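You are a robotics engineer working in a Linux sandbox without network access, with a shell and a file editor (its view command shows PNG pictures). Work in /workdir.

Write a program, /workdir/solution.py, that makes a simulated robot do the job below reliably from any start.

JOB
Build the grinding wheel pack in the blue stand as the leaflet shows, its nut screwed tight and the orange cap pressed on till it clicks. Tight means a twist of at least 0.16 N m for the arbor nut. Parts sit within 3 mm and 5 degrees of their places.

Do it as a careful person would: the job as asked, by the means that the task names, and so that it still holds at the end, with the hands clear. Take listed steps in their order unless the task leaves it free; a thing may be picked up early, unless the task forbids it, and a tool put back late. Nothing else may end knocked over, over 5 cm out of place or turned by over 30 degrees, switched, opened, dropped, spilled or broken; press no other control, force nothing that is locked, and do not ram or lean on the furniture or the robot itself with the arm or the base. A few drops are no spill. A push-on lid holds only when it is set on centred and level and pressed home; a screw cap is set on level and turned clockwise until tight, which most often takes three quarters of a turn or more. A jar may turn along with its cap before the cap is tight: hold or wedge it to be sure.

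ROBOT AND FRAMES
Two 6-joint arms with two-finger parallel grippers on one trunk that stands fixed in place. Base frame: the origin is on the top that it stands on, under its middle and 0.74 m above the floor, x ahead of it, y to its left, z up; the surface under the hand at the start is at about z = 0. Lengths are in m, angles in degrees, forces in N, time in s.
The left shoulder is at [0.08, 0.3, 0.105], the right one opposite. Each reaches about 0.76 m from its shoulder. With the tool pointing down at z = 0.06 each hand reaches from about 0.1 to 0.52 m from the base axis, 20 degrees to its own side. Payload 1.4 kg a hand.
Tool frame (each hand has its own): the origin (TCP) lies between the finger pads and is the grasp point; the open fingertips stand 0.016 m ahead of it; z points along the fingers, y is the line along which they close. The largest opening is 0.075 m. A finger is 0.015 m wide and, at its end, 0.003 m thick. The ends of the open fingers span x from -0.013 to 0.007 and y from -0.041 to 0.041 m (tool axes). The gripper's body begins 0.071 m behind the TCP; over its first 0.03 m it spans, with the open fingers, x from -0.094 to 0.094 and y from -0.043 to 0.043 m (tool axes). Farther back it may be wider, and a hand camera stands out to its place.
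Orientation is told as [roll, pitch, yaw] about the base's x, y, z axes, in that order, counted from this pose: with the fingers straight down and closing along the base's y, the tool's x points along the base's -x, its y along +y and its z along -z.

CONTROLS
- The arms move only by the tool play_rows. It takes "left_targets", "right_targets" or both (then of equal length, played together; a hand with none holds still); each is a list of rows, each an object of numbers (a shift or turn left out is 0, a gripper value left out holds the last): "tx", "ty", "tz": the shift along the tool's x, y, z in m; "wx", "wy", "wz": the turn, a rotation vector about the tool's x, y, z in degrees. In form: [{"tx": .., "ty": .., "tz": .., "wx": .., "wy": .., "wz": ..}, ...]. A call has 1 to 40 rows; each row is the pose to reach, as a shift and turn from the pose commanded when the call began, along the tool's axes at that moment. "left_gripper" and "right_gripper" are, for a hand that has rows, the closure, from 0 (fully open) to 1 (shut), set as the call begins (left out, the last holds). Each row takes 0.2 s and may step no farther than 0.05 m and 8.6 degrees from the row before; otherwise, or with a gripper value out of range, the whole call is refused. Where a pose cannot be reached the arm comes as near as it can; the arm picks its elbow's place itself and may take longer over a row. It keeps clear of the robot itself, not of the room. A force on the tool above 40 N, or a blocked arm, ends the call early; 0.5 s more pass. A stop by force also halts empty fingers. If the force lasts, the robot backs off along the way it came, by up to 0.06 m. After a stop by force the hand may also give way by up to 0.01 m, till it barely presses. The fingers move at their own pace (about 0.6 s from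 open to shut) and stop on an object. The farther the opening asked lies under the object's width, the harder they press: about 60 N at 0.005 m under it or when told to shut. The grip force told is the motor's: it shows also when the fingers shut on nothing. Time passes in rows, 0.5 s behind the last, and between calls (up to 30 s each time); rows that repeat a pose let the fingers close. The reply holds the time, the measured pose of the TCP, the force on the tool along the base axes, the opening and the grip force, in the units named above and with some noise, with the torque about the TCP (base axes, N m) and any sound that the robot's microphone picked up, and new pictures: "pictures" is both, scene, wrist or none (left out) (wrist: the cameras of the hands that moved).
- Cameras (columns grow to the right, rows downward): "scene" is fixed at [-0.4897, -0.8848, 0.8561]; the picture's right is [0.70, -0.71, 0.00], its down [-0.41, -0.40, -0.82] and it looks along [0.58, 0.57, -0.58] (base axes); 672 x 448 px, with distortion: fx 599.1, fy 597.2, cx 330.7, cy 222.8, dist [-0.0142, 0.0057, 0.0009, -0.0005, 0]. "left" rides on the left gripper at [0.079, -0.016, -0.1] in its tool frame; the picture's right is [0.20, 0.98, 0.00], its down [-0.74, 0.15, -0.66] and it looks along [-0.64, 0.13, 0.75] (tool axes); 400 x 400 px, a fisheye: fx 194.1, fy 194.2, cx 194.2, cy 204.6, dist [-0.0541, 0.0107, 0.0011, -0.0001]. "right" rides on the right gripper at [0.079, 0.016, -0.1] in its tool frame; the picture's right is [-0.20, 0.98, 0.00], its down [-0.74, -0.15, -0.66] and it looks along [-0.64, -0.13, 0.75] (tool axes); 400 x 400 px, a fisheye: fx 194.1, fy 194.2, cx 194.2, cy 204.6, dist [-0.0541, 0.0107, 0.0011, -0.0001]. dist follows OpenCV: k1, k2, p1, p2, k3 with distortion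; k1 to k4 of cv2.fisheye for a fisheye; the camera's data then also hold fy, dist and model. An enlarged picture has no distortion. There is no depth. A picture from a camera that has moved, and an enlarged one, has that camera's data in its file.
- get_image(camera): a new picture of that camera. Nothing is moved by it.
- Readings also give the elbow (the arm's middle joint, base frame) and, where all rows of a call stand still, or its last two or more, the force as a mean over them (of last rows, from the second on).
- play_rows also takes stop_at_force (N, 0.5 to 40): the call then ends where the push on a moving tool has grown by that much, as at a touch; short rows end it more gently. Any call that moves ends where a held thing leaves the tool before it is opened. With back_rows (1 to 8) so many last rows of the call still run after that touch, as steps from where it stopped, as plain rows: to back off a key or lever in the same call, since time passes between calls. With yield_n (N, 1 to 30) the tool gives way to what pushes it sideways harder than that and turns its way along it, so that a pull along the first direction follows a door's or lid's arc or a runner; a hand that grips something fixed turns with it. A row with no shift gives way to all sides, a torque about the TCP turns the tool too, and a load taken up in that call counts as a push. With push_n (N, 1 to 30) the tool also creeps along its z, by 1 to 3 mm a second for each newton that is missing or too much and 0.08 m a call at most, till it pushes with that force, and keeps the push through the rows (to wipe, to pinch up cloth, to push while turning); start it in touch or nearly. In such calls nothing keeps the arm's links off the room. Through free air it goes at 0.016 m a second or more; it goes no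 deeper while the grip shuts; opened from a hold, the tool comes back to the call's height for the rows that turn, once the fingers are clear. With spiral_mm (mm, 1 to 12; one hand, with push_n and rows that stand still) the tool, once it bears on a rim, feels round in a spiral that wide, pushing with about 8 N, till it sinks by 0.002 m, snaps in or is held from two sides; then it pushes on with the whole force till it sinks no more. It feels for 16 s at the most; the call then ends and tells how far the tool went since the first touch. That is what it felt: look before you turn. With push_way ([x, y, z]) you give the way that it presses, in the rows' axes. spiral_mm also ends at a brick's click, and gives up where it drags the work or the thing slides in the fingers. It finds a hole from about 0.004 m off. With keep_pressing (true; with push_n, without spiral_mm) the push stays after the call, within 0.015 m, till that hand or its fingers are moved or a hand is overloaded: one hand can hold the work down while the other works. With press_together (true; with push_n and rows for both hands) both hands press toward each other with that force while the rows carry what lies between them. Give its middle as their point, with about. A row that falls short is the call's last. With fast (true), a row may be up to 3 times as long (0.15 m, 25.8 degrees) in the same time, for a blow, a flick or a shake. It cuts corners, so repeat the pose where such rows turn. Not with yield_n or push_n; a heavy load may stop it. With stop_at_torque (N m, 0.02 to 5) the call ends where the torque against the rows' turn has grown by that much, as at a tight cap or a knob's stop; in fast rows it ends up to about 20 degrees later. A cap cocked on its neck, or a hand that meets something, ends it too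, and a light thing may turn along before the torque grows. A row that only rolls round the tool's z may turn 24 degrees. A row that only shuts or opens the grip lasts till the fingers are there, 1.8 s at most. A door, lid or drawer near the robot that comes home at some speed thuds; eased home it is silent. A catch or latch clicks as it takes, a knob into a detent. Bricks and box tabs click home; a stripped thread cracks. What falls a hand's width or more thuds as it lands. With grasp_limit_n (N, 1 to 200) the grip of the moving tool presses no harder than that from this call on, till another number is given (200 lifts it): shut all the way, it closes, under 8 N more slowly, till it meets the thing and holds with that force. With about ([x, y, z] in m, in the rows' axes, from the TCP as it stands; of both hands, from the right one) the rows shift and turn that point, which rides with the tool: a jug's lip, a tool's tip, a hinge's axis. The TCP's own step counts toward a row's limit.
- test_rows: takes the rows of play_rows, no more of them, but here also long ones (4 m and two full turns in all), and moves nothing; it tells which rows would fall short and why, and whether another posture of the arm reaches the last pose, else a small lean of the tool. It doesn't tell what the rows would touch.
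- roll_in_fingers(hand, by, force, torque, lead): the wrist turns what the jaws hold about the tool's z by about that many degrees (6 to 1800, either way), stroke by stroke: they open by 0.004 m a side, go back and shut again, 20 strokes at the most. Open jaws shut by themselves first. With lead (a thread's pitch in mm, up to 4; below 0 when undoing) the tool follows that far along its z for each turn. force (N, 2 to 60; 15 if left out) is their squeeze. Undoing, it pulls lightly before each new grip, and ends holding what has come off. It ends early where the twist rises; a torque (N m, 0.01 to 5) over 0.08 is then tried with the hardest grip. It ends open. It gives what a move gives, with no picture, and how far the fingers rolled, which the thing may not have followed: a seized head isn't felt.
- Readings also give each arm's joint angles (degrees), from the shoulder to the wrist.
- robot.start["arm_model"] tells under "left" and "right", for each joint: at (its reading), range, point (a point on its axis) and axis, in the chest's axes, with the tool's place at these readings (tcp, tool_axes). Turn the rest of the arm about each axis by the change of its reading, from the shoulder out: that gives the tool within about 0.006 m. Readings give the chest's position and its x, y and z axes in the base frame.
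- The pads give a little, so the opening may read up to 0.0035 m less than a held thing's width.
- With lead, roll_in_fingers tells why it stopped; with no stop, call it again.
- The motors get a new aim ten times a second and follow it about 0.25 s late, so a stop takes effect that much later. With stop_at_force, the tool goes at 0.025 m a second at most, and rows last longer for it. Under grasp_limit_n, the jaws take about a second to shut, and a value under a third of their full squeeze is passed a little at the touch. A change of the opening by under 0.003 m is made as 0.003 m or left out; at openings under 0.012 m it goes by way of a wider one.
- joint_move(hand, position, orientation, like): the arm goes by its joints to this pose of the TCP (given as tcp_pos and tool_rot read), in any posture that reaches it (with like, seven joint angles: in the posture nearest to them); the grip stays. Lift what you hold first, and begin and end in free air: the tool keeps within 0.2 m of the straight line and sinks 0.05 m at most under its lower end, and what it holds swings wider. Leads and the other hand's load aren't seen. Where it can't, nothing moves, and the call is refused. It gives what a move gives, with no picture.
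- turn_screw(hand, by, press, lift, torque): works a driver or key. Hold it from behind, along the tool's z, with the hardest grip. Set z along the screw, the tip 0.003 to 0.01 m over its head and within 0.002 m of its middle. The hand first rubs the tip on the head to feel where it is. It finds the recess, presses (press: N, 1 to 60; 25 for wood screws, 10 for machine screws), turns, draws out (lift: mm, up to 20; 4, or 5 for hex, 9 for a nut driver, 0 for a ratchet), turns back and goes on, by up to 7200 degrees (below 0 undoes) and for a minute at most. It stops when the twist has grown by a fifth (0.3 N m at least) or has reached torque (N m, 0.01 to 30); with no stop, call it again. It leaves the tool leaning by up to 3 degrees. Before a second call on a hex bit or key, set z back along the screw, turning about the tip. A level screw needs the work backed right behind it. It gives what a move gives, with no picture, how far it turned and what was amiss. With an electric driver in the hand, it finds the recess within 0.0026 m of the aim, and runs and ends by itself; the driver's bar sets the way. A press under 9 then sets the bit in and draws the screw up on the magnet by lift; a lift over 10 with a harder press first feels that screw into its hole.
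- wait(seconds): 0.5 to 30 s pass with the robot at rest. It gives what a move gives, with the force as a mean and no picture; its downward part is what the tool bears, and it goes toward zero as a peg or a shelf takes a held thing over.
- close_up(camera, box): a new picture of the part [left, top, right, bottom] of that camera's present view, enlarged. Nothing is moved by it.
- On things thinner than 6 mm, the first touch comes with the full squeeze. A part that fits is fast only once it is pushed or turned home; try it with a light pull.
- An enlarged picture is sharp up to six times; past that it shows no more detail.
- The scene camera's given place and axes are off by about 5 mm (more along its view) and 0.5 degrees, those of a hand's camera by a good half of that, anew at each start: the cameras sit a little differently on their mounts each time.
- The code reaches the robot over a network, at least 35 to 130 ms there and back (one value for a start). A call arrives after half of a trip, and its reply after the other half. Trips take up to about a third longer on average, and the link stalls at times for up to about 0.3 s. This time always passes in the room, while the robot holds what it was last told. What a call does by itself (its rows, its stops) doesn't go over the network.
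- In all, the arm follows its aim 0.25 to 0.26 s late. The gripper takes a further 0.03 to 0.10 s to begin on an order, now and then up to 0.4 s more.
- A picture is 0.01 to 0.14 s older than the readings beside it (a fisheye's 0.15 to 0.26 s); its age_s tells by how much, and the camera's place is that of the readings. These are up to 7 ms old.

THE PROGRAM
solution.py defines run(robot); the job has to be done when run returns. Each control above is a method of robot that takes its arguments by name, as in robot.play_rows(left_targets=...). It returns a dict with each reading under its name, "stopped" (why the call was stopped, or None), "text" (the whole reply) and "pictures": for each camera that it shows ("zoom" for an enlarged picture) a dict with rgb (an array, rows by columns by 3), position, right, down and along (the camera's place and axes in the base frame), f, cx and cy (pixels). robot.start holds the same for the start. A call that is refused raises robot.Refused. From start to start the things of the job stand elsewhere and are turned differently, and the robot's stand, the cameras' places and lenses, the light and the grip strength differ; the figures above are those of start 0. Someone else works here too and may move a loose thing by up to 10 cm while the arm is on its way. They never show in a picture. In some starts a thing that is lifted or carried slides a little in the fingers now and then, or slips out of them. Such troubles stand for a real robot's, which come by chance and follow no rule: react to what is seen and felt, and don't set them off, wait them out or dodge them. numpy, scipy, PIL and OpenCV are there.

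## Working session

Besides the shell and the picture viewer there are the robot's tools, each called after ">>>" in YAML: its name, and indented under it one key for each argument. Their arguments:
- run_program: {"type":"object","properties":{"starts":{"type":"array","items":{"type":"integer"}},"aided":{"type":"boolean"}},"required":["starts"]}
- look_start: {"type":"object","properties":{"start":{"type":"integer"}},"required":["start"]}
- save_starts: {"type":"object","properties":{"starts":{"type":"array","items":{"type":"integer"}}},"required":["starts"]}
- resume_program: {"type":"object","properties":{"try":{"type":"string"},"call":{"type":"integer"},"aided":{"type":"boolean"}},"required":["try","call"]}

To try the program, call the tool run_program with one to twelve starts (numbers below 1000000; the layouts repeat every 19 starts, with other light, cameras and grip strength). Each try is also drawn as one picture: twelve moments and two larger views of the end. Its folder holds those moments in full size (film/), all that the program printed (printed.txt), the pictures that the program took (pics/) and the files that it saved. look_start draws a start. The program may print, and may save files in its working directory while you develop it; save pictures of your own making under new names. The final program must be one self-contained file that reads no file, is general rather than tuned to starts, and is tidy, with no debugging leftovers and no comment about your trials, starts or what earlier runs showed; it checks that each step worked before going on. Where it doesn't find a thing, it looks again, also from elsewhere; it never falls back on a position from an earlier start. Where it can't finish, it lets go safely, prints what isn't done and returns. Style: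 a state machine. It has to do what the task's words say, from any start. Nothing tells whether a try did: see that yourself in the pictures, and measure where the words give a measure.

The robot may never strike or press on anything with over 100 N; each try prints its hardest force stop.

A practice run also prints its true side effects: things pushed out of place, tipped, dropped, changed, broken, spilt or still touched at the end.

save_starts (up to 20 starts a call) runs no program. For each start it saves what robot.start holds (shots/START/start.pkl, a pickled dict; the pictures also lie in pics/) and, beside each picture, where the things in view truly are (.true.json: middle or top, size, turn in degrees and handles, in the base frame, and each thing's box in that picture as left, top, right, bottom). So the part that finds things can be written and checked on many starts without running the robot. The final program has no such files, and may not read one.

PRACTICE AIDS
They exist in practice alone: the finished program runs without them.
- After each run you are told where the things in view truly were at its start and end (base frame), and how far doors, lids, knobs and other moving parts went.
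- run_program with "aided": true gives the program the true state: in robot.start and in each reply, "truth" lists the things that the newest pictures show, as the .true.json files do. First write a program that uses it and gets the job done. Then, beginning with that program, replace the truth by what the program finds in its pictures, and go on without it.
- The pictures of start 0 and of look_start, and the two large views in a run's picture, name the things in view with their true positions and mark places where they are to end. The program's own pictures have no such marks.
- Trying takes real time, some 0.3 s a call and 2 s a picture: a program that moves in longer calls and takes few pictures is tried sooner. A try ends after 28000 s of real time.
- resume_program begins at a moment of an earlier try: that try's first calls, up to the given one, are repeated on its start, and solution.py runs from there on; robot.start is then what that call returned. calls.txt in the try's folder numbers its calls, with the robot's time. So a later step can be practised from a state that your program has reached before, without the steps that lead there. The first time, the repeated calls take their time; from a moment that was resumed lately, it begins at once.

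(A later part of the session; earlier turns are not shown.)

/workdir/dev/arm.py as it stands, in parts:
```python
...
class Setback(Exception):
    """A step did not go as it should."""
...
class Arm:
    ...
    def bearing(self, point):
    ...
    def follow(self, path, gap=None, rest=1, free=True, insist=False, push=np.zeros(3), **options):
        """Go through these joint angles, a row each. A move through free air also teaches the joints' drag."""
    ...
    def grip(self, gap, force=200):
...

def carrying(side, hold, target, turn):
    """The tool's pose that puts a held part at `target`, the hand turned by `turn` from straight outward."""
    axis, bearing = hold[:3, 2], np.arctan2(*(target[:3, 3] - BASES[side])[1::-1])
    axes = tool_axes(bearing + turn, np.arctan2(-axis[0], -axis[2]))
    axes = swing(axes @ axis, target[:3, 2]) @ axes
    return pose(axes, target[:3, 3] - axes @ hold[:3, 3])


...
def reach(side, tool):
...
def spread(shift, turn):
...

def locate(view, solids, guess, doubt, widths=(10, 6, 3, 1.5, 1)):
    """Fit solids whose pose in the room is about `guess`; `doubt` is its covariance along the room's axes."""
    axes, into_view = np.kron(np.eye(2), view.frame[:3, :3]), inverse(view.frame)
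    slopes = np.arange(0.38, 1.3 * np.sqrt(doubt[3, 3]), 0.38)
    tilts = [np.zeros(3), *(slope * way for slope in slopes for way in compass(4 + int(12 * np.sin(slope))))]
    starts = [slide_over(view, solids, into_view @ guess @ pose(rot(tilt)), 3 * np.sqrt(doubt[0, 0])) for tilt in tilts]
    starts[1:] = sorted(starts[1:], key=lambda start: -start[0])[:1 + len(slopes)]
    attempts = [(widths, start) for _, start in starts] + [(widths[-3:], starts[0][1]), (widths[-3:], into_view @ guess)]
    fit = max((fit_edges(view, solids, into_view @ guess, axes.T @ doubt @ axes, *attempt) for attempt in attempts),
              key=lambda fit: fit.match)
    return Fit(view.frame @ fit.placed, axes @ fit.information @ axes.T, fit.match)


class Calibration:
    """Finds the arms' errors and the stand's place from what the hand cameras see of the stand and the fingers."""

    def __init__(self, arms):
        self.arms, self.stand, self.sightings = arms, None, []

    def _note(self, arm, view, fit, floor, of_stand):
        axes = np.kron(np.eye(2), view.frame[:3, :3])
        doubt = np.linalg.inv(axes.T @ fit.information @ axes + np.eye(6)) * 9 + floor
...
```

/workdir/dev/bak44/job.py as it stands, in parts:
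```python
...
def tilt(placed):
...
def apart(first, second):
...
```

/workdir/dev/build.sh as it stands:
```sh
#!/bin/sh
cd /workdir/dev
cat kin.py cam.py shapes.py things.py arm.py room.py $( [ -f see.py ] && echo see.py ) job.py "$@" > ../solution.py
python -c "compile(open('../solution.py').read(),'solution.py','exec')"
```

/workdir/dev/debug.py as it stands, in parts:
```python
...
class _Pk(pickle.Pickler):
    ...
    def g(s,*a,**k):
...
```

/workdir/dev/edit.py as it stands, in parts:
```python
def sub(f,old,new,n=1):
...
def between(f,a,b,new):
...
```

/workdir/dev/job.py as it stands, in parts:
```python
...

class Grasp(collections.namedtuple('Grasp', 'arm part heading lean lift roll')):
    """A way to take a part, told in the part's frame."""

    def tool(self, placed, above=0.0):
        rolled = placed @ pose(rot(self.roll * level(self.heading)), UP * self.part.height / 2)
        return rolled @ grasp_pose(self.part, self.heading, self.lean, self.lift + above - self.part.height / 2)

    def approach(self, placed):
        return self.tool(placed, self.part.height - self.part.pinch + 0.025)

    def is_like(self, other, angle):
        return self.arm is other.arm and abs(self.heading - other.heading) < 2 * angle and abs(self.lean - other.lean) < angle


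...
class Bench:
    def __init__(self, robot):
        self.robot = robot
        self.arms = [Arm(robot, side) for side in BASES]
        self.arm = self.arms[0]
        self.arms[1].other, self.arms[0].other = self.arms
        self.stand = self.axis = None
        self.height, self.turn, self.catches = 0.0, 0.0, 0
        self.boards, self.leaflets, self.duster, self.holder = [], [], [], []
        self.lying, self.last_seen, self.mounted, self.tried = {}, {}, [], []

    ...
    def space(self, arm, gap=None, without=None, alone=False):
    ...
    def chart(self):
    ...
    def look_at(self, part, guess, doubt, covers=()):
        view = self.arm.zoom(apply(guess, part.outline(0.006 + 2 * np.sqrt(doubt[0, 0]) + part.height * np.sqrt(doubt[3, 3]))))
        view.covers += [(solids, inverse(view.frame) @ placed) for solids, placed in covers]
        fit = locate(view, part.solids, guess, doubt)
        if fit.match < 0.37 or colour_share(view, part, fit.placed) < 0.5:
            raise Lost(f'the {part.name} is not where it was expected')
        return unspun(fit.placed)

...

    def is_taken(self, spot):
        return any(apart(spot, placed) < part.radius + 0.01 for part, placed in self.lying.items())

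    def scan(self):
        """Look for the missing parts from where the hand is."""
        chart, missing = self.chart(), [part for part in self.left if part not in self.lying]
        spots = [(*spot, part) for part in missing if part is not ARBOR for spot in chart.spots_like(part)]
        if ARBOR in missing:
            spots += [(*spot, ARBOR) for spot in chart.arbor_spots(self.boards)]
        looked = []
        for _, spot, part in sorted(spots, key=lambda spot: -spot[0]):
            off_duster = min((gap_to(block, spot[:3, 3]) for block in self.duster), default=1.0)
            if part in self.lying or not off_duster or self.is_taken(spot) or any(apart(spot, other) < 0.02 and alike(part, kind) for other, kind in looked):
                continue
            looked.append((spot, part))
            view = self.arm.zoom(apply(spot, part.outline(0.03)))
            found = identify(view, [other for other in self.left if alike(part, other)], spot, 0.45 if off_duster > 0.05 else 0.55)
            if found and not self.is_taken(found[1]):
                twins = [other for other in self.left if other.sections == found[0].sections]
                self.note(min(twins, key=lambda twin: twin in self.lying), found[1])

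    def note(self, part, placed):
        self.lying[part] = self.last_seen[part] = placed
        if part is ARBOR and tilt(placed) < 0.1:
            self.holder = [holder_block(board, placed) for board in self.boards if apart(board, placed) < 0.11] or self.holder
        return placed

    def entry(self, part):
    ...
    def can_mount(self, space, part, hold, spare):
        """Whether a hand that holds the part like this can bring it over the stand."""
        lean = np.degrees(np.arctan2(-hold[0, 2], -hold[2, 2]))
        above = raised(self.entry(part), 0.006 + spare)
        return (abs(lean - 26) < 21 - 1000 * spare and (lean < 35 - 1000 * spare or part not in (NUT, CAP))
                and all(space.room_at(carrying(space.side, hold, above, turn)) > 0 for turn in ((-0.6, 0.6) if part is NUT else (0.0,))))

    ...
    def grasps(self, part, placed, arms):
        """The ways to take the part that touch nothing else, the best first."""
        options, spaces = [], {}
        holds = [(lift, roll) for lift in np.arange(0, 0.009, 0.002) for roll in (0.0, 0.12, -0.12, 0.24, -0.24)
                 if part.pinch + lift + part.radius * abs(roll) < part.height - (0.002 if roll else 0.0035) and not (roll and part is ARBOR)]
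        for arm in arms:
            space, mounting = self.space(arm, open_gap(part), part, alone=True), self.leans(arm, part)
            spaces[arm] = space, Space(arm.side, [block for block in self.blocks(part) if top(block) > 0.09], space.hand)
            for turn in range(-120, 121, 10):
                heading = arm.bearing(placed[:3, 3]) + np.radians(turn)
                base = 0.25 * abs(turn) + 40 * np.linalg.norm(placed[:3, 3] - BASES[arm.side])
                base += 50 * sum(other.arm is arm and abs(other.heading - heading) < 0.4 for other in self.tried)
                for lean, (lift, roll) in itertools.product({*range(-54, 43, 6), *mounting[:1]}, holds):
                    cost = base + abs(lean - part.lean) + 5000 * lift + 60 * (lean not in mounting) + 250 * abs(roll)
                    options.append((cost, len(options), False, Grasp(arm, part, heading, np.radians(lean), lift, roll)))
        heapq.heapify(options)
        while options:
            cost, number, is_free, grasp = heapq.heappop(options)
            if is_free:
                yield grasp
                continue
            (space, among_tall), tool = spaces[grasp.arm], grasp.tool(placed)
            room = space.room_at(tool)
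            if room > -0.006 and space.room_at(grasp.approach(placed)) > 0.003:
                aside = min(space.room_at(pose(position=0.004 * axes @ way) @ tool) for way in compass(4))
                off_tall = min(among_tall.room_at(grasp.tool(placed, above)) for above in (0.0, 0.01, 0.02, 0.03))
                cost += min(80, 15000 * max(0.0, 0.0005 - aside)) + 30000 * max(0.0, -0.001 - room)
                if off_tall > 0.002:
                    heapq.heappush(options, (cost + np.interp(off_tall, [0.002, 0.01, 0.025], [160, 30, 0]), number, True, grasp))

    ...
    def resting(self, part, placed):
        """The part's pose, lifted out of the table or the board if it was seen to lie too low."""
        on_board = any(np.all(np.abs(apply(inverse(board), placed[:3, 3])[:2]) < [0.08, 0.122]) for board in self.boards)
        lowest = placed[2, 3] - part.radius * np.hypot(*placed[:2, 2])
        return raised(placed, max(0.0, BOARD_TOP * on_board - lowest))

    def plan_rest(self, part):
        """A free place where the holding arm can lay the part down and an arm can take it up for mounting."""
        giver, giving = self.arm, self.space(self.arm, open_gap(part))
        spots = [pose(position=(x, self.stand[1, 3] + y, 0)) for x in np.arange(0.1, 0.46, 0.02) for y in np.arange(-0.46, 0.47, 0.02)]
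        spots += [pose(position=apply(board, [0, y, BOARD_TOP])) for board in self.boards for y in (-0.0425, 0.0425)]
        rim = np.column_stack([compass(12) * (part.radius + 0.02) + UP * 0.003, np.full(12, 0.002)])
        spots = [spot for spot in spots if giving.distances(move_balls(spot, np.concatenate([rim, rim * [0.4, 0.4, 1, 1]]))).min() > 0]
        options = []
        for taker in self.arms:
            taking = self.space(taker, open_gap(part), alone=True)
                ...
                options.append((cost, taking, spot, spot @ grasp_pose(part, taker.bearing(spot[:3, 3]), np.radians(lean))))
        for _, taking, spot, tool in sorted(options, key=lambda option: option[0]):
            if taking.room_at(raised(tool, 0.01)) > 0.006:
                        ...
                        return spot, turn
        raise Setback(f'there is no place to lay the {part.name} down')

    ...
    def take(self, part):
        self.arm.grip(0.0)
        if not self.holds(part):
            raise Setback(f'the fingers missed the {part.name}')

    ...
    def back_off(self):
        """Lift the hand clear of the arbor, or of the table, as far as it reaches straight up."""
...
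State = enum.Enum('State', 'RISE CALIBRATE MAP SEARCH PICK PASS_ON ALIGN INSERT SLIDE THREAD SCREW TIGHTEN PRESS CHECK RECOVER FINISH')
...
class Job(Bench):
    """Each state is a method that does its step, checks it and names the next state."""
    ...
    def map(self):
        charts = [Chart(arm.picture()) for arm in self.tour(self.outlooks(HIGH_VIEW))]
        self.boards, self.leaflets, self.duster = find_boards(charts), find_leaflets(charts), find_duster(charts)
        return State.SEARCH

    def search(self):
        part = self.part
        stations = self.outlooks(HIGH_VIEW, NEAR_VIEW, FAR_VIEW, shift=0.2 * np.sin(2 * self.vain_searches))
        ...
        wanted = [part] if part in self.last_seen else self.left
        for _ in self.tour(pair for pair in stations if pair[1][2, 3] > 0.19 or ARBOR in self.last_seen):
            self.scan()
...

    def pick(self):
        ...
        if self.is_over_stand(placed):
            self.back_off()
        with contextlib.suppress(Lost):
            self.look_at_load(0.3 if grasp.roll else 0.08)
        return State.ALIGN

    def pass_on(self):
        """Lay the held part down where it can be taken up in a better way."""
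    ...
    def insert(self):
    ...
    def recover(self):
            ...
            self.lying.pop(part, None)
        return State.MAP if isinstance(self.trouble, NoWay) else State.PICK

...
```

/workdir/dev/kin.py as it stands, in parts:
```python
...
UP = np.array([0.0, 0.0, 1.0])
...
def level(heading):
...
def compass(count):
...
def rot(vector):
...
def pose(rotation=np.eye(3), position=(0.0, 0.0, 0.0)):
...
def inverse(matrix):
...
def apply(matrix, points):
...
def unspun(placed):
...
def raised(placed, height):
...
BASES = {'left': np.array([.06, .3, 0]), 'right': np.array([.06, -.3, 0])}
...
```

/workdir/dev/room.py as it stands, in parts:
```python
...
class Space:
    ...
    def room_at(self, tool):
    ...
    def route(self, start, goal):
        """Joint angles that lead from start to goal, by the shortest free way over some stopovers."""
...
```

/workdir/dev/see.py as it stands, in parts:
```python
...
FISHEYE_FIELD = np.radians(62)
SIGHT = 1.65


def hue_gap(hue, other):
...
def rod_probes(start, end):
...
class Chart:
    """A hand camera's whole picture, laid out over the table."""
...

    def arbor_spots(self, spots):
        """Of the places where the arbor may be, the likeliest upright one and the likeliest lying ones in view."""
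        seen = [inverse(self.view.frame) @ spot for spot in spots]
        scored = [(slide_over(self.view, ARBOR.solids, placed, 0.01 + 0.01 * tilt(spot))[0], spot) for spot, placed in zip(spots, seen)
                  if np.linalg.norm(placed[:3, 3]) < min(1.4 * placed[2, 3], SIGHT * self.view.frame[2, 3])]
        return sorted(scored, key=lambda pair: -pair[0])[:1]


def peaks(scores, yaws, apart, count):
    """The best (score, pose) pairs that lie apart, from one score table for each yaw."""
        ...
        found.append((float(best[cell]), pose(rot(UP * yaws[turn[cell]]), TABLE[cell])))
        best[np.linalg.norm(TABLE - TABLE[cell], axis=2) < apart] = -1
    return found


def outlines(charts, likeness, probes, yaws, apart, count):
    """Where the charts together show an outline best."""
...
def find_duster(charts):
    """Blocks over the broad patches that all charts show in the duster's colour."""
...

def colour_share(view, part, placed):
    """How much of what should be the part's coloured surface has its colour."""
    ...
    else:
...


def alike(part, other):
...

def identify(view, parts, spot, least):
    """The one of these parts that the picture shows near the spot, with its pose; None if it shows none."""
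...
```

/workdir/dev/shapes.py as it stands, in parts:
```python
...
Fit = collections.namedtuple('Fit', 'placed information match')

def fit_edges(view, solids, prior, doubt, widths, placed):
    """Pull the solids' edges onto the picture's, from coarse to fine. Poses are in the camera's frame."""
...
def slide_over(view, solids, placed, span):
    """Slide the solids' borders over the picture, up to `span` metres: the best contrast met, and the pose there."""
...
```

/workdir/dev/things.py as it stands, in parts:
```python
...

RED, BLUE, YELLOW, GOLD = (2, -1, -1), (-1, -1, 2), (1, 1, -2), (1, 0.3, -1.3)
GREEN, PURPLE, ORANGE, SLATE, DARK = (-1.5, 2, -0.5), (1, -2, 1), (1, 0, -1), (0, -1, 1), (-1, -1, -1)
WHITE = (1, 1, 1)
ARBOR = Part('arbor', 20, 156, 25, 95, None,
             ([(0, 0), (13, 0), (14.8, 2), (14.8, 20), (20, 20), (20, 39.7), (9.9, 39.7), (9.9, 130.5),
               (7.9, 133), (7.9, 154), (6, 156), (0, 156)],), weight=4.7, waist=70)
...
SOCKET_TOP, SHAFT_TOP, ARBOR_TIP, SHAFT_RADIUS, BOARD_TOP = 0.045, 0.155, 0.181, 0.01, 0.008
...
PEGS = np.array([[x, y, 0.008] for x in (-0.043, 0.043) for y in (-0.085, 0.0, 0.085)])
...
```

```bash
cd /workdir/dev; cat > /tmp/e.py <<'EOF'
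import sys; sys.path.insert(0,'/workdir/dev')
from edit import *
between('arm.py',"def locate(","class Calibration",'''def locate(view, solids, guess, doubt, widths=(10, 6, 3, 1.5, 1), others=()):
    """Fit solids whose pose in the room is about `guess` or one of the `others`; `doubt` is its covariance there."""
    axes, into_view = np.kron(np.eye(2), view.frame[:3, :3]), inverse(view.frame)
    priors = [into_view @ placed for placed in (guess, *others)]
    scores, starts = zip(*(slide_over(view, solids, prior, 3 * np.sqrt(doubt[0, 0])) for prior in priors))
    likeliest = sorted(range(1, len(priors)), key=lambda k: -scores[k])[:2 + len(others) // 10]
    attempts = [(priors[k], widths, starts[k]) for k in (0, *likeliest)]
    attempts += [(priors[0], widths[-3:], start) for start in (starts[0], priors[0])]
    fit = max((fit_edges(view, solids, axes.T @ doubt @ axes, *attempt) for attempt in attempts), key=lambda fit: fit.match)
    return Fit(view.frame @ fit.placed, axes @ fit.information @ axes.T, fit.match)


def locate_part(view, part, guess, doubt):
    return locate(view, part.solids, guess, doubt, others=part.tipped(guess, 1.3 * np.sqrt(doubt[3, 3])))


''')
sub('shapes.py',"def fit_edges(view, solids, prior, doubt, widths, placed):","def fit_edges(view, solids, doubt, prior, widths, placed):")
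sub('things.py',"""

RED, BLUE""",'''
    def lowest(self, placed):
        rise = [-np.sin(tilt(placed)), placed[2, 2]]
        return placed[2, 3] + min(0.0, *((solid.corner @ rise).min() for solid in self.solids))

    def tipped(self, placed, most):
        """The part's poses when it is tipped about its middle, every way, by up to this angle."""
        middle = pose(position=UP * self.height / 2)
        return [placed @ middle @ pose(rot(slope * way)) @ inverse(middle)
                for slope in np.arange(0.38, most, 0.38) for way in compass(4 + int(12 * np.sin(slope)))]


RED, BLUE''')
between('see.py',"    def arbor_spots","def peaks(",'''    def arbor_spots(self, spots):
        """Those of these places that are in view, with their scores, the most like the arbor first."""
        seen = [inverse(self.view.frame) @ spot for spot in spots]
        scored = [(slide_over(self.view, ARBOR.solids, placed, 0.01)[0], spot) for spot, placed in zip(spots, seen)
                  if np.linalg.norm(placed[:3, 3]) < min(1.4 * placed[2, 3], SIGHT * self.view.frame[2, 3])]
        return sorted(scored, key=lambda pair: -pair[0])


''')
sub('see.py',"apart, count","spacing, count",3)
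sub('see.py',"axis=2) < apart]","axis=2) < spacing]")
sub('see.py',"def colour_share(",'''def find_rods(charts):
    """Poses that the arbor would have where the charts show a shiny rod, upright or lying."""
    upright = outlines(charts, Chart.shiny, rod_probes(UP * 0.02, UP * 0.16), range(0, 180, 45), 0.08, 4)
    lying = outlines(charts, Chart.shiny, rod_probes([-0.07, 0, 0.02], [0.07, 0, 0.02]), range(0, 180, 12), 0.08, 4)
    toppled = pose(rot([0, np.pi / 2, 0]), [-ARBOR.height / 2, 0, ARBOR.radius])
    return [raised(spot, 0.004) for spot in upright] + [spot @ toppled for spot in lying]


def colour_share(''')
between('see.py',"def identify(",None,'''def identify(view, parts, spot, least, handled):
    """The one of these parts that shows near the spot, with its pose, or None. The handled part may lie any way up."""
    guesses = [(part, spread([0.012, 0.012, 0.006], 0.01 if part is ARBOR else 0.3)) for part in parts]
    guesses += [(part, spread(0.012, 1.2 if part.is_reversible else 2.4)) for part in parts if part is handled]
    found = None
    for part, doubt in guesses:
        placed, _, match = locate_part(view, part, spot, doubt)
        score = match * colour_share(view, part, placed) - 0.08 * (tilt(placed) > TOPPLED)
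        if score > least and abs(part.lowest(placed) - 0.01) < 0.025:
            least, found = score, (part, unspun(placed))
    return found
''')
sub('see.py',"SIGHT = 1.65\n","SIGHT = 1.65\nTOPPLED = 1.0\n")
# --- job
sub('job.py',"""class Grasp(collections.namedtuple('Grasp', 'arm part heading lean lift roll')):
    \"\"\"A way to take a part, told in the part's frame.\"\"\"

    def tool(self, placed, above=0.0):
        rolled = placed @""",'''def footing(part, placed):
    """The frame that grasps are told in: the part's own, or a level one under the waist of a toppled part."""
    if tilt(placed) < TOPPLED:
        return placed
    return pose(position=apply(placed, UP * part.waist) - UP * (part.pinch + 0.002 + 0.006 * np.sin(tilt(placed))))


def lean_of(hold):
    return float(np.arctan2(-hold[0, 2], -hold[2, 2]))


class Grasp(collections.namedtuple('Grasp', 'arm part heading lean lift roll')):
    def tool(self, placed, above=0.0):
        rolled = footing(self.part, placed) @''')
sub('job.py',"""def lean_of(hold):
    return float(np.arctan2(-hold[0, 2], -hold[2, 2]))


""","")
sub('arm.py','''def carrying(side, hold, target, turn):''','''def lean_of(hold):
    """How far the hand leans when the part that it holds is level."""
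    return float(np.arctan2(-hold[0, 2], -hold[2, 2]))


def carrying(side, hold, target, turn):''')
sub('arm.py',"np.arctan2(-axis[0], -axis[2]))","lean_of(hold))")
sub('job.py',"np.degrees(np.arctan2(-hold[0, 2], -hold[2, 2]))","np.degrees(lean_of(hold))")
sub('job.py',"self.boards, self.leaflets, self.duster, self.holder = [], [], [], []","self.boards, self.leaflets, self.duster, self.holder, self.rods = [], [], [], [], []")
sub('job.py',"self.stand = self.axis = None","self.stand = self.axis = self.handled = None")
sub('job.py',"fit = locate(view, part.solids, guess, doubt)","fit = locate_part(view, part, guess, doubt)")
between('job.py',"    def is_taken","    def scan",'''    def is_taken(self, spot, sought):
        """Whether a known part lies at the spot. Only the handled part may have fallen onto another."""
        return any(apart(spot, placed) < part.radius + 0.01 for part, placed in self.lying.items()
                   if sought is not self.handled or alike(part, sought))

''')
sub('job.py',"""            spots += [(*spot, ARBOR) for spot in chart.arbor_spots(self.boards)]
""","""            pegs = [pose(position=peg) for board in self.boards for peg in apply(board, PEGS)]
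            spots += [(*spot, ARBOR) for spot in chart.arbor_spots(pegs)[:1] + chart.arbor_spots(self.rods)]
""")
sub('job.py',"self.is_taken(spot) or","self.is_taken(spot, part) or")
sub('job.py',"0.45 if off_duster > 0.05 else 0.55)","0.45 if off_duster > 0.05 else 0.55, self.handled)")
sub('job.py',"self.is_taken(found[1]):","self.is_taken(found[1], part):")
sub('job.py',"if part is ARBOR and tilt(placed) < 0.1:","if part is ARBOR and not self.handled:")
sub('job.py',"""        options, spaces = [], {}
""","""        options, spaces, axes = [], {}, footing(part, placed)[:3, :3]
""")
between('job.py',"                base = 0.25 * abs(turn)","                    options.append((cost, len",'''                ahead, across, upward = placed[:3, 2] @ axes @ rot(UP * heading)
                if abs(across) > 0.12:
                    continue
                base = 0.25 * abs(turn) + 40 * np.linalg.norm(placed[:3, 3] - BASES[arm.side])
                base += 50 * sum(other.arm is arm and abs(other.heading - heading) < 0.4 for other in self.tried)
                for lean, (lift, roll) in itertools.product({*range(-54, 43, 6), *mounting[:1]}, holds):
                    held = 2 * round((lean + np.degrees(np.arctan2(ahead, upward))) / 2)
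                    held = (held + 180) % 360 - 180
                    cost = base + abs(held - part.lean) + 5000 * lift + 60 * (held not in mounting) + 250 * abs(roll)
                    cost += 4 * max(0, abs(held) - 54)
''')
sub('job.py',"""        lowest = placed[2, 3] - part.radius * np.hypot(*placed[:2, 2])
        return raised(placed, max(0.0, BOARD_TOP * on_board - lowest))""","""        return raised(placed, max(0.0, BOARD_TOP * on_board - part.lowest(placed)))""")
between('job.py',"        for _, taking, spot, tool in sorted(options","        raise Setback(f'there is no place",'''        options = [option for option in sorted(options, key=lambda option: option[0])]
        for target in self.settings(part):
            for _, taking, spot, tool in options:
                if taking.room_at(raised(tool, 0.01)) > 0.006:
                    for turn in np.radians([0, 30, -30, 60, -60, 90, -90]):
                        placed = spot @ pose(rot(UP * (giver.bearing(spot[:3, 3]) + turn))) @ target
                        if all(giving.room_at(giver.carrying(raised(placed, above), turn)) > 0.008 for above in (0.015, 0.025)):
                            return unspun(placed), turn
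''')
sub('job.py',"        options = [option for option in sorted(options, key=lambda option: option[0])]\n","        options.sort(key=lambda option: option[0])\n")
sub('job.py',"    def plan_rest(",'''    def settings(self, part):
        """Poses to let the held part go in: level, or with less lean of the hand, tipped so that it rights itself."""
        yield np.eye(4)
        lean = lean_of(self.arm.hold)
        for most, fall in ((0.65, 0.0), (0.85, 0.012), (1.2, 0.045)):
            slant = lean - np.clip(lean, -most, most)
            if 0 < abs(slant) < np.arctan2(2 * part.radius, part.height) - 0.1:
                yield pose(rot([0, slant, 0]), UP * (part.radius * abs(np.sin(slant)) + fall))

    def plan_rest(''')
sub('job.py',"""        self.arm.grip(0.0)
        if not self.holds""","""        self.handled = part
        self.arm.grip(0.0)
        if not self.holds""")
sub('job.py',"""find_duster(charts)
""","""find_duster(charts)
        if self.handled is ARBOR and not self.mounted:
            fell_at = pose(position=[*self.last_seen[ARBOR][:2, 3], BOARD_TOP])
            self.rods = [rod for rod in (fell_at, *find_rods(charts)) if apart(rod, fell_at) < 0.3]
""")
sub('job.py',"or ARBOR in self.last_seen):","or ARBOR in (*self.lying, *self.mounted)):")
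sub('job.py',"""        self.back_off()
        return State.PICK

    def align""","""        self.back_off()
        if tilt(spot) > 0.5:
            del self.lying[part]
        return State.PICK

    def align""")
sub('job.py',"""        return State.MAP if isinstance(self.trouble, NoWay) else State.PICK""","""        astray = part is ARBOR and part not in self.lying
        return State.MAP if astray or isinstance(self.trouble, NoWay) else State.PICK""")
EOF
python /tmp/e.py; cat > x9.py <<'EOF'

_al=Job.align
def _align(s):
    if _G.get('dropped'): return _al(s)
    _G['dropped']=1
    arm=s.arm; g=np.random.default_rng(int(s.robot.start['pictures']['left']['rgb'].sum()))
    path=s.space(arm).route(arm.q,reach(arm.side,arm.carrying(raised(s.entry(s.part),.006))))
    k=int(g.integers(0,6))
    if k: arm.follow(path[:k])
    arm.follow(path[k:k+2],gap=.03); arm.grip(.05)
    raise Setback('test drop')
Job.align=_align
_ck=Job.check
def _check(s): _ck(s); return State.FINISH
Job.check=_check
EOF
./build.sh debug.py x9.py
```

```text
(no output)
```

>>> run_program:
  starts: [1,4,6,12,14,18]
  aided: true

```text
start 1: the program ran to its end; ended at 324 s after 163 calls; force stops 0; side effects: none; picture: runs/045_start1/film.png
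truly, at the start (base frame, m): arbor stand middle [0.31, 0.021, 0.023], turned -92.0 degrees; grinding arbor middle [0.363, -0.295, 0.087], turned -90.0 degrees; red spacer middle [0.262, -0.328, 0.013], turned 22.0 degrees; gold flat wheel middle [0.339, 0.155, 0.013], turned -30.0 degrees; blue spacer middle [0.098, -0.132, 0.008], turned 111.0 degrees; green bevel wheel middle [0.372, 0.346, 0.014], turned -91.0 degrees; red spacer middle [0.459, -0.251, 0.005], turned -8.0 degrees; purple cup wheel middle [0.182, 0.302, 0.009], turned 165.0 degrees; yellow spacer middle [0.2, -0.123, 0.011], turned -24.0 degrees; brass washer middle [0.432, 0.134, 0.008], turned 0.0 degrees; arbor nut middle [0.512, 0.312, 0.006], turned -141.0 degrees; thread cap middle [0.164, -0.011, 0.008], turned 136.0 degrees; wheel board middle [0.328, 0.262, 0.007], turned -91.0 degrees; spacer board middle [0.32, -0.21, 0.015], turned -90.0 degrees; duster middle [0.286, 0.542, 0.023], its own corners [[0.331, 0.58, 0.001], [0.387, 0.484, 0.002], [0.283, 0.556, 0.058], [0.262, 0.645, 0.001]], 23% lying open; leaflet middle [0.566, 0.049, 0.133], turned -91.0 degrees
truly, at the end (base frame, m): arbor stand middle [0.31, 0.021, 0.023], turned -92.0 degrees; grinding arbor middle [0.31, 0.021, 0.103], turned -55.0 degrees; red spacer middle [0.262, -0.328, 0.013], turned 22.0 degrees; gold flat wheel middle [0.339, 0.155, 0.013], turned -30.0 degrees; green bevel wheel middle [0.372, 0.346, 0.014], turned -91.0 degrees; red spacer middle [0.459, -0.251, 0.005], turned -8.0 degrees; purple cup wheel middle [0.182, 0.302, 0.009], turned 165.0 degrees; brass washer middle [0.432, 0.134, 0.008], turned 0.0 degrees; arbor nut middle [0.512, 0.312, 0.006], turned -141.0 degrees; thread cap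 middle [0.164, -0.011, 0.008], turned 136.0 degrees; duster middle [0.286, 0.542, 0.023], its own corners [[0.331, 0.58, 0.001], [0.387, 0.484, 0.002], [0.283, 0.556, 0.058], [0.262, 0.645, 0.001]], 23% lying open; wheel board middle [0.328, 0.262, 0.007], turned -91.0 degrees; spacer board middle [0.32, -0.21, 0.015], turned -90.0 degrees
Not done (test drop): first red spacer, gold flat wheel, blue spacer, green bevel wheel, second red spacer, purple cup wheel, yellow spacer, brass washer, arbor nut, orange cap
calls 163 cpu 83

start 4: the program ran to its end; ended at 339 s after 175 calls; force stops 0; side effects: none; picture: runs/045_start4/film.png
truly, at the start (base frame, m): arbor stand middle [0.29, -0.151, 0.023], turned -88.0 degrees; grinding arbor middle [0.366, -0.486, 0.087], turned -93.0 degrees; red spacer middle [0.194, -0.506, 0.005], turned -120.0 degrees; gold flat wheel middle [0.085, -0.1, 0.005], turned 69.0 degrees; blue spacer middle [0.408, -0.268, 0.014], turned -7.0 degrees; green bevel wheel middle [0.363, 0.155, 0.014], turned -90.0 degrees; red spacer middle [0.347, -0.318, 0.013], turned 43.0 degrees; purple cup wheel middle [0.158, 0.081, 0.009], turned -132.0 degrees; yellow spacer middle [0.299, -0.457, 0.019], turned 162.0 degrees; brass washer middle [0.567, 0.101, 0.004], turned -74.0 degrees; arbor nut middle [0.362, 0.013, 0.014], turned -89.0 degrees; thread cap middle [0.2, -0.334, 0.008], turned -139.0 degrees; duster middle [0.286, 0.342, 0.023], its own corners [[0.331, 0.38, 0.001], [0.387, 0.284, 0.002], [0.283, 0.356, 0.058], [0.262, 0.445, 0.001]], 23% lying open; spacer board middle [0.328, -0.398, 0.015], turned -93.0 degrees; leaflet middle [0.554, -0.178, 0.133], turned -90.0 degrees; wheel board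 middle [0.32, 0.07, 0.007], turned -90.0 degrees
truly, at the end (base frame, m): arbor stand middle [0.29, -0.152, 0.023], turned -88.0 degrees; grinding arbor middle [0.29, -0.151, 0.103], turned -43.0 degrees; red spacer middle [0.194, -0.506, 0.005], turned -120.0 degrees; gold flat wheel middle [0.085, -0.1, 0.005], turned 69.0 degrees; blue spacer middle [0.408, -0.268, 0.014], turned -7.0 degrees; green bevel wheel middle [0.363, 0.155, 0.014], turned -90.0 degrees; red spacer middle [0.347, -0.318, 0.013], turned 43.0 degrees; purple cup wheel middle [0.158, 0.081, 0.009], turned -132.0 degrees; yellow spacer middle [0.299, -0.457, 0.019], turned 162.0 degrees; brass washer middle [0.567, 0.101, 0.004], turned -74.0 degrees; arbor nut middle [0.362, 0.013, 0.014], turned -89.0 degrees; thread cap middle [0.2, -0.334, 0.008], turned -139.0 degrees; duster middle [0.286, 0.342, 0.023], its own corners [[0.331, 0.38, 0.001], [0.387, 0.284, 0.002], [0.283, 0.356, 0.058], [0.262, 0.445, 0.001]], 23% lying open; spacer board middle [0.328, -0.398, 0.015], turned -93.0 degrees; wheel board middle [0.32, 0.07, 0.007], turned -90.0 degrees
Not done (test drop): first red spacer, gold flat wheel, blue spacer, green bevel wheel, second red spacer, purple cup wheel, yellow spacer, brass washer, arbor nut, orange cap
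calls 175 cpu 90

start 6: the program ran to its end; ended at 345 s after 172 calls; force stops 0; side effects: none; picture: runs/045_start6/film.png
truly, at the start (base frame, m): arbor stand middle [0.248, -0.101, 0.023], turned -90.0 degrees; grinding arbor middle [0.298, -0.463, 0.087], turned -89.0 degrees; red spacer middle [0.297, -0.521, 0.009], turned 14.0 degrees; gold flat wheel middle [0.332, 0.037, 0.013], turned -23.0 degrees; blue spacer middle [0.153, -0.285, 0.012], turned -67.0 degrees; green bevel wheel middle [0.309, 0.213, 0.014], turned -92.0 degrees; red spacer middle [0.355, -0.38, 0.009], turned -105.0 degrees; purple cup wheel middle [0.477, 0.153, 0.009], turned 69.0 degrees; yellow spacer middle [0.413, -0.451, 0.011], turned -77.0 degrees; brass washer middle [0.062, 0.143, 0.004], turned -52.0 degrees; arbor nut middle [0.185, 0.221, 0.014], turned -113.0 degrees; thread cap middle [0.261, -0.218, 0.008], turned 5.0 degrees; spacer board middle [0.255, -0.378, 0.015], turned -89.0 degrees; leaflet middle [0.519, -0.116, 0.133], turned -92.0 degrees; duster middle [0.236, 0.392, 0.023], its own corners [[0.281, 0.43, 0.001], [0.337, 0.334, 0.002], [0.233, 0.406, 0.058], [0.212, 0.495, 0.001]], 23% lying open; wheel board middle [0.264, 0.129, 0.007], turned -92.0 degrees
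truly, at the end (base frame, m): arbor stand middle [0.248, -0.101, 0.023], turned -90.0 degrees; grinding arbor middle [0.247, -0.101, 0.103], turned -23.0 degrees; red spacer middle [0.297, -0.521, 0.009], turned 14.0 degrees; gold flat wheel middle [0.332, 0.037, 0.013], turned -23.0 degrees; blue spacer middle [0.153, -0.285, 0.012], turned -67.0 degrees; green bevel wheel middle [0.309, 0.213, 0.014], turned -92.0 degrees; red spacer middle [0.355, -0.38, 0.009], turned -105.0 degrees; purple cup wheel middle [0.477, 0.153, 0.009], turned 69.0 degrees; yellow spacer middle [0.413, -0.451, 0.011], turned -77.0 degrees; arbor nut middle [0.185, 0.221, 0.014], turned -113.0 degrees; thread cap middle [0.261, -0.218, 0.008], turned 5.0 degrees; duster middle [0.236, 0.392, 0.023], its own corners [[0.281, 0.43, 0.001], [0.337, 0.334, 0.002], [0.233, 0.406, 0.058], [0.212, 0.495, 0.001]], 23% lying open; spacer board middle [0.255, -0.378, 0.015], turned -89.0 degrees; wheel board middle [0.264, 0.129, 0.007], turned -92.0 degrees
Not done (test drop): first red spacer, gold flat wheel, blue spacer, green bevel wheel, second red spacer, purple cup wheel, yellow spacer, brass washer, arbor nut, orange cap
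calls 172 cpu 89

start 12: the program ran to its end; ended at 888 s after 373 calls; force stops 0; side effects: none; picture: runs/045_start12/film.png
truly, at the start (base frame, m): arbor stand middle [0.295, 0.012, 0.023], turned -88.0 degrees; grinding arbor middle [0.363, -0.295, 0.087], turned -90.0 degrees; red spacer middle [0.479, -0.233, 0.005], turned -108.0 degrees; gold flat wheel middle [0.114, 0.152, 0.005], turned 170.0 degrees; blue spacer middle [0.244, -0.353, 0.012], turned 24.0 degrees; green bevel wheel middle [0.368, 0.338, 0.014], turned -90.0 degrees; red spacer middle [0.411, -0.405, 0.005], turned 126.0 degrees; purple cup wheel middle [0.38, 0.183, 0.017], turned 2.0 degrees; yellow spacer middle [0.223, -0.168, 0.016], turned 96.0 degrees; brass washer middle [0.495, 0.406, 0.004], turned 43.0 degrees; arbor nut middle [0.292, 0.193, 0.014], turned -32.0 degrees; thread cap middle [0.422, -0.145, 0.008], turned -118.0 degrees; wheel board middle [0.326, 0.253, 0.007], turned -90.0 degrees; spacer board middle [0.32, -0.21, 0.015], turned -90.0 degrees; duster middle [0.286, 0.542, 0.023], its own corners [[0.331, 0.58, 0.001], [0.387, 0.484, 0.002], [0.283, 0.556, 0.058], [0.262, 0.645, 0.001]], 23% lying open; leaflet middle [0.583, 0.022, 0.133], turned -95.0 degrees
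truly, at the end (base frame, m): arbor stand middle [0.295, 0.012, 0.023], turned -88.0 degrees; grinding arbor middle [0.374, -0.157, 0.024], turned 20.0 degrees; red spacer middle [0.479, -0.233, 0.005], turned -108.0 degrees; gold flat wheel middle [0.114, 0.152, 0.005], turned 170.0 degrees; blue spacer middle [0.245, -0.353, 0.012], turned 24.0 degrees; green bevel wheel middle [0.368, 0.338, 0.014], turned -90.0 degrees; red spacer middle [0.411, -0.405, 0.005], turned 126.0 degrees; purple cup wheel middle [0.38, 0.183, 0.017], turned 2.0 degrees; brass washer middle [0.495, 0.406, 0.004], turned 43.0 degrees; arbor nut middle [0.292, 0.193, 0.014], turned -32.0 degrees; thread cap middle [0.422, -0.145, 0.008], turned -118.0 degrees; duster middle [0.286, 0.542, 0.023], its own corners [[0.331, 0.58, 0.001], [0.387, 0.484, 0.002], [0.283, 0.556, 0.058], [0.262, 0.645, 0.001]], 23% lying open; wheel board middle [0.326, 0.253, 0.007], turned -90.0 degrees; spacer board middle [0.32, -0.21, 0.015], turned -90.0 degrees
setback 128 pick arbor : no hand can get at the arbor
setback 155 pick arbor : no hand can get at the arbor
setback 180 pick arbor : no hand can get at the arbor
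setback 207 pick arbor : no hand can get at the arbor
setback 234 pick arbor : no hand can get at the arbor
setback 271 pick arbor : the fingers missed the arbor
setback 280 pick arbor : the arbor is not where it was expected
setback 310 pick arbor : no hand can get at the arbor
setback 336 pick arbor : no hand can get at the arbor
setback 371 pass_on arbor : there is no place to lay the arbor down
setback 372 pass_on arbor : there is no place to lay the arbor down
setback 372 pass_on arbor : there is no place to lay the arbor down
setback 372 pass_on arbor : there is no place to lay the arbor down
setback 372 pass_on arbor : there is no place to lay the arbor down
setback 372 pass_on arbor : there is no place to lay the arbor down
setback 372 pass_on arbor : there is no place to lay the arbor down
setback 372 pass_on arbor : there is no place to lay the arbor down
setback 372 pass_on arbor : there is no place to lay the arbor down
setback 372 pass_on arbor : there is no place to lay the arbor down
setback 372 pass_on arbor : there is no place to lay the arbor down
setback 372 pass_on arbor : there is no place to lay the arbor down
setback 372 pass_on arbor : there is no place to lay the arbor down
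setback 372 pass_on arbor : there is no place to lay the arbor down
setback 372 pass_on arbor : there is no place to lay the arbor down
setback 372 pass_on arbor : there is no place to lay the arbor down
Not done (there is no place to lay the arbor down): arbor, first red spacer, gold flat wheel, blue spacer, green bevel wheel, second red spacer, purple cup wheel, yellow spacer, brass washer, arbor nut, orange cap
calls 373 cpu 345

start 14: the program ran to its end; ended at 324 s after 174 calls; force stops 0; side effects: none; picture: runs/045_start14/film.png
truly, at the start (base frame, m): arbor stand middle [0.221, -0.13, 0.023], turned -97.0 degrees; grinding arbor middle [0.313, -0.445, 0.087], turned -90.0 degrees; red spacer middle [0.296, -0.585, 0.005], turned 154.0 degrees; gold flat wheel middle [0.185, 0.056, 0.013], turned -168.0 degrees; blue spacer middle [0.058, -0.464, 0.008], turned -158.0 degrees; green bevel wheel middle [0.306, 0.198, 0.014], turned -89.0 degrees; red spacer middle [0.346, -0.237, 0.013], turned -58.0 degrees; purple cup wheel middle [0.12, 0.162, 0.009], turned 142.0 degrees; yellow spacer middle [0.341, -0.089, 0.011], turned -76.0 degrees; brass washer middle [0.33, 0.071, 0.012], turned 165.0 degrees; arbor nut middle [0.221, 0.231, 0.014], turned 140.0 degrees; thread cap middle [0.198, -0.443, 0.016], turned -159.0 degrees; spacer board middle [0.27, -0.36, 0.015], turned -90.0 degrees; duster middle [0.236, 0.392, 0.023], its own corners [[0.281, 0.43, 0.001], [0.337, 0.334, 0.002], [0.233, 0.406, 0.058], [0.212, 0.495, 0.001]], 23% lying open; leaflet middle [0.507, -0.101, 0.133], turned -86.0 degrees; wheel board middle [0.264, 0.112, 0.007], turned -89.0 degrees
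truly, at the end (base frame, m): arbor stand middle [0.221, -0.13, 0.023], turned -97.0 degrees; grinding arbor middle [0.221, -0.13, 0.103], turned -24.0 degrees; red spacer middle [0.296, -0.585, 0.005], turned 154.0 degrees; gold flat wheel middle [0.185, 0.056, 0.013], turned -168.0 degrees; blue spacer middle [0.058, -0.464, 0.008], turned -158.0 degrees; green bevel wheel middle [0.306, 0.198, 0.014], turned -89.0 degrees; red spacer middle [0.352, -0.201, 0.01], turned -65.0 degrees; purple cup wheel middle [0.12, 0.162, 0.009], turned 142.0 degrees; yellow spacer middle [0.341, -0.089, 0.011], turned -76.0 degrees; brass washer middle [0.33, 0.071, 0.012], turned 165.0 degrees; arbor nut middle [0.221, 0.231, 0.014], turned 140.0 degrees; thread cap middle [0.217, -0.431, 0.016], turned -152.0 degrees; duster middle [0.236, 0.392, 0.023], its own corners [[0.281, 0.43, 0.001], [0.337, 0.334, 0.002], [0.233, 0.406, 0.058], [0.212, 0.495, 0.001]], 23% lying open; spacer board middle [0.279, -0.339, 0.015], turned -83.0 degrees; wheel board middle [0.264, 0.112, 0.007], turned -89.0 degrees
Not done (test drop): first red spacer, gold flat wheel, blue spacer, green bevel wheel, second red spacer, purple cup wheel, yellow spacer, brass washer, arbor nut, orange cap
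calls 174 cpu 76

start 18: the program ran to its end; ended at 327 s after 168 calls; force stops 0; side effects: none; picture: runs/045_start18/film.png
truly, at the start (base frame, m): arbor stand middle [0.284, 0.113, 0.023], turned -94.0 degrees; grinding arbor middle [0.363, -0.195, 0.087], turned -90.0 degrees; red spacer middle [0.239, -0.286, 0.005], turned -64.0 degrees; gold flat wheel middle [0.314, 0.297, 0.013], turned 25.0 degrees; blue spacer middle [0.571, -0.129, 0.008], turned 160.0 degrees; green bevel wheel middle [0.363, 0.455, 0.014], turned -90.0 degrees; red spacer middle [0.174, -0.06, 0.005], turned -8.0 degrees; purple cup wheel middle [0.162, 0.332, 0.009], turned 86.0 degrees; yellow spacer middle [0.401, -0.074, 0.019], turned -23.0 degrees; brass washer middle [0.392, 0.334, 0.012], turned 37.0 degrees; arbor nut middle [0.487, 0.39, 0.006], turned 172.0 degrees; thread cap middle [0.336, -0.297, 0.008], turned 89.0 degrees; wheel board middle [0.32, 0.37, 0.007], turned -90.0 degrees; spacer board middle [0.32, -0.11, 0.015], turned -90.0 degrees; leaflet middle [0.582, 0.125, 0.133], turned -87.0 degrees; duster middle [0.286, 0.642, 0.023], its own corners [[0.331, 0.68, 0.001], [0.387, 0.584, 0.002], [0.283, 0.656, 0.058], [0.262, 0.745, 0.001]], 23% lying open
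truly, at the end (base frame, m): arbor stand middle [0.284, 0.113, 0.023], turned -94.0 degrees; grinding arbor middle [0.284, 0.113, 0.103], turned -58.0 degrees; red spacer middle [0.239, -0.286, 0.005], turned -64.0 degrees; gold flat wheel middle [0.314, 0.297, 0.013], turned 25.0 degrees; blue spacer middle [0.571, -0.129, 0.008], turned 160.0 degrees; green bevel wheel middle [0.363, 0.455, 0.014], turned -90.0 degrees; red spacer middle [0.174, -0.06, 0.005], turned -8.0 degrees; purple cup wheel middle [0.162, 0.332, 0.009], turned 86.0 degrees; yellow spacer middle [0.401, -0.074, 0.019], turned -23.0 degrees; brass washer middle [0.392, 0.334, 0.012], turned 37.0 degrees; arbor nut middle [0.487, 0.39, 0.006], turned 172.0 degrees; thread cap middle [0.336, -0.297, 0.008], turned 89.0 degrees; duster middle [0.286, 0.642, 0.023], its own corners [[0.331, 0.68, 0.001], [0.387, 0.584, 0.002], [0.283, 0.656, 0.058], [0.262, 0.745, 0.001]], 23% lying open; wheel board middle [0.32, 0.37, 0.007], turned -90.0 degrees; spacer board middle [0.32, -0.11, 0.015], turned -90.0 degrees
Not done (test drop): first red spacer, gold flat wheel, blue spacer, green bevel wheel, second red spacer, purple cup wheel, yellow spacer, brass washer, arbor nut, orange cap
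calls 168 cpu 85
```

```bash
cd /workdir; for s in 1 4 6 14 18; do echo "## $s"; sed -n '/test drop/,$p' runs/045_start$s/log.txt | grep "fit#.*arbor\|grasp\|grip (0.0,)" | head -9 | cut -c1-215; done; echo "## 12";  sed -n '/test drop/,$p' runs/045_start12/log.txt | grep "fit#.*arbor m 0.[5-9]\|grasp\|grip (0.0,)\|== pi\|== pa" | uniq | head -50 | cut -c1-215
```

```text
## 1
## 4
## 6
## 14
## 18
## 12
```

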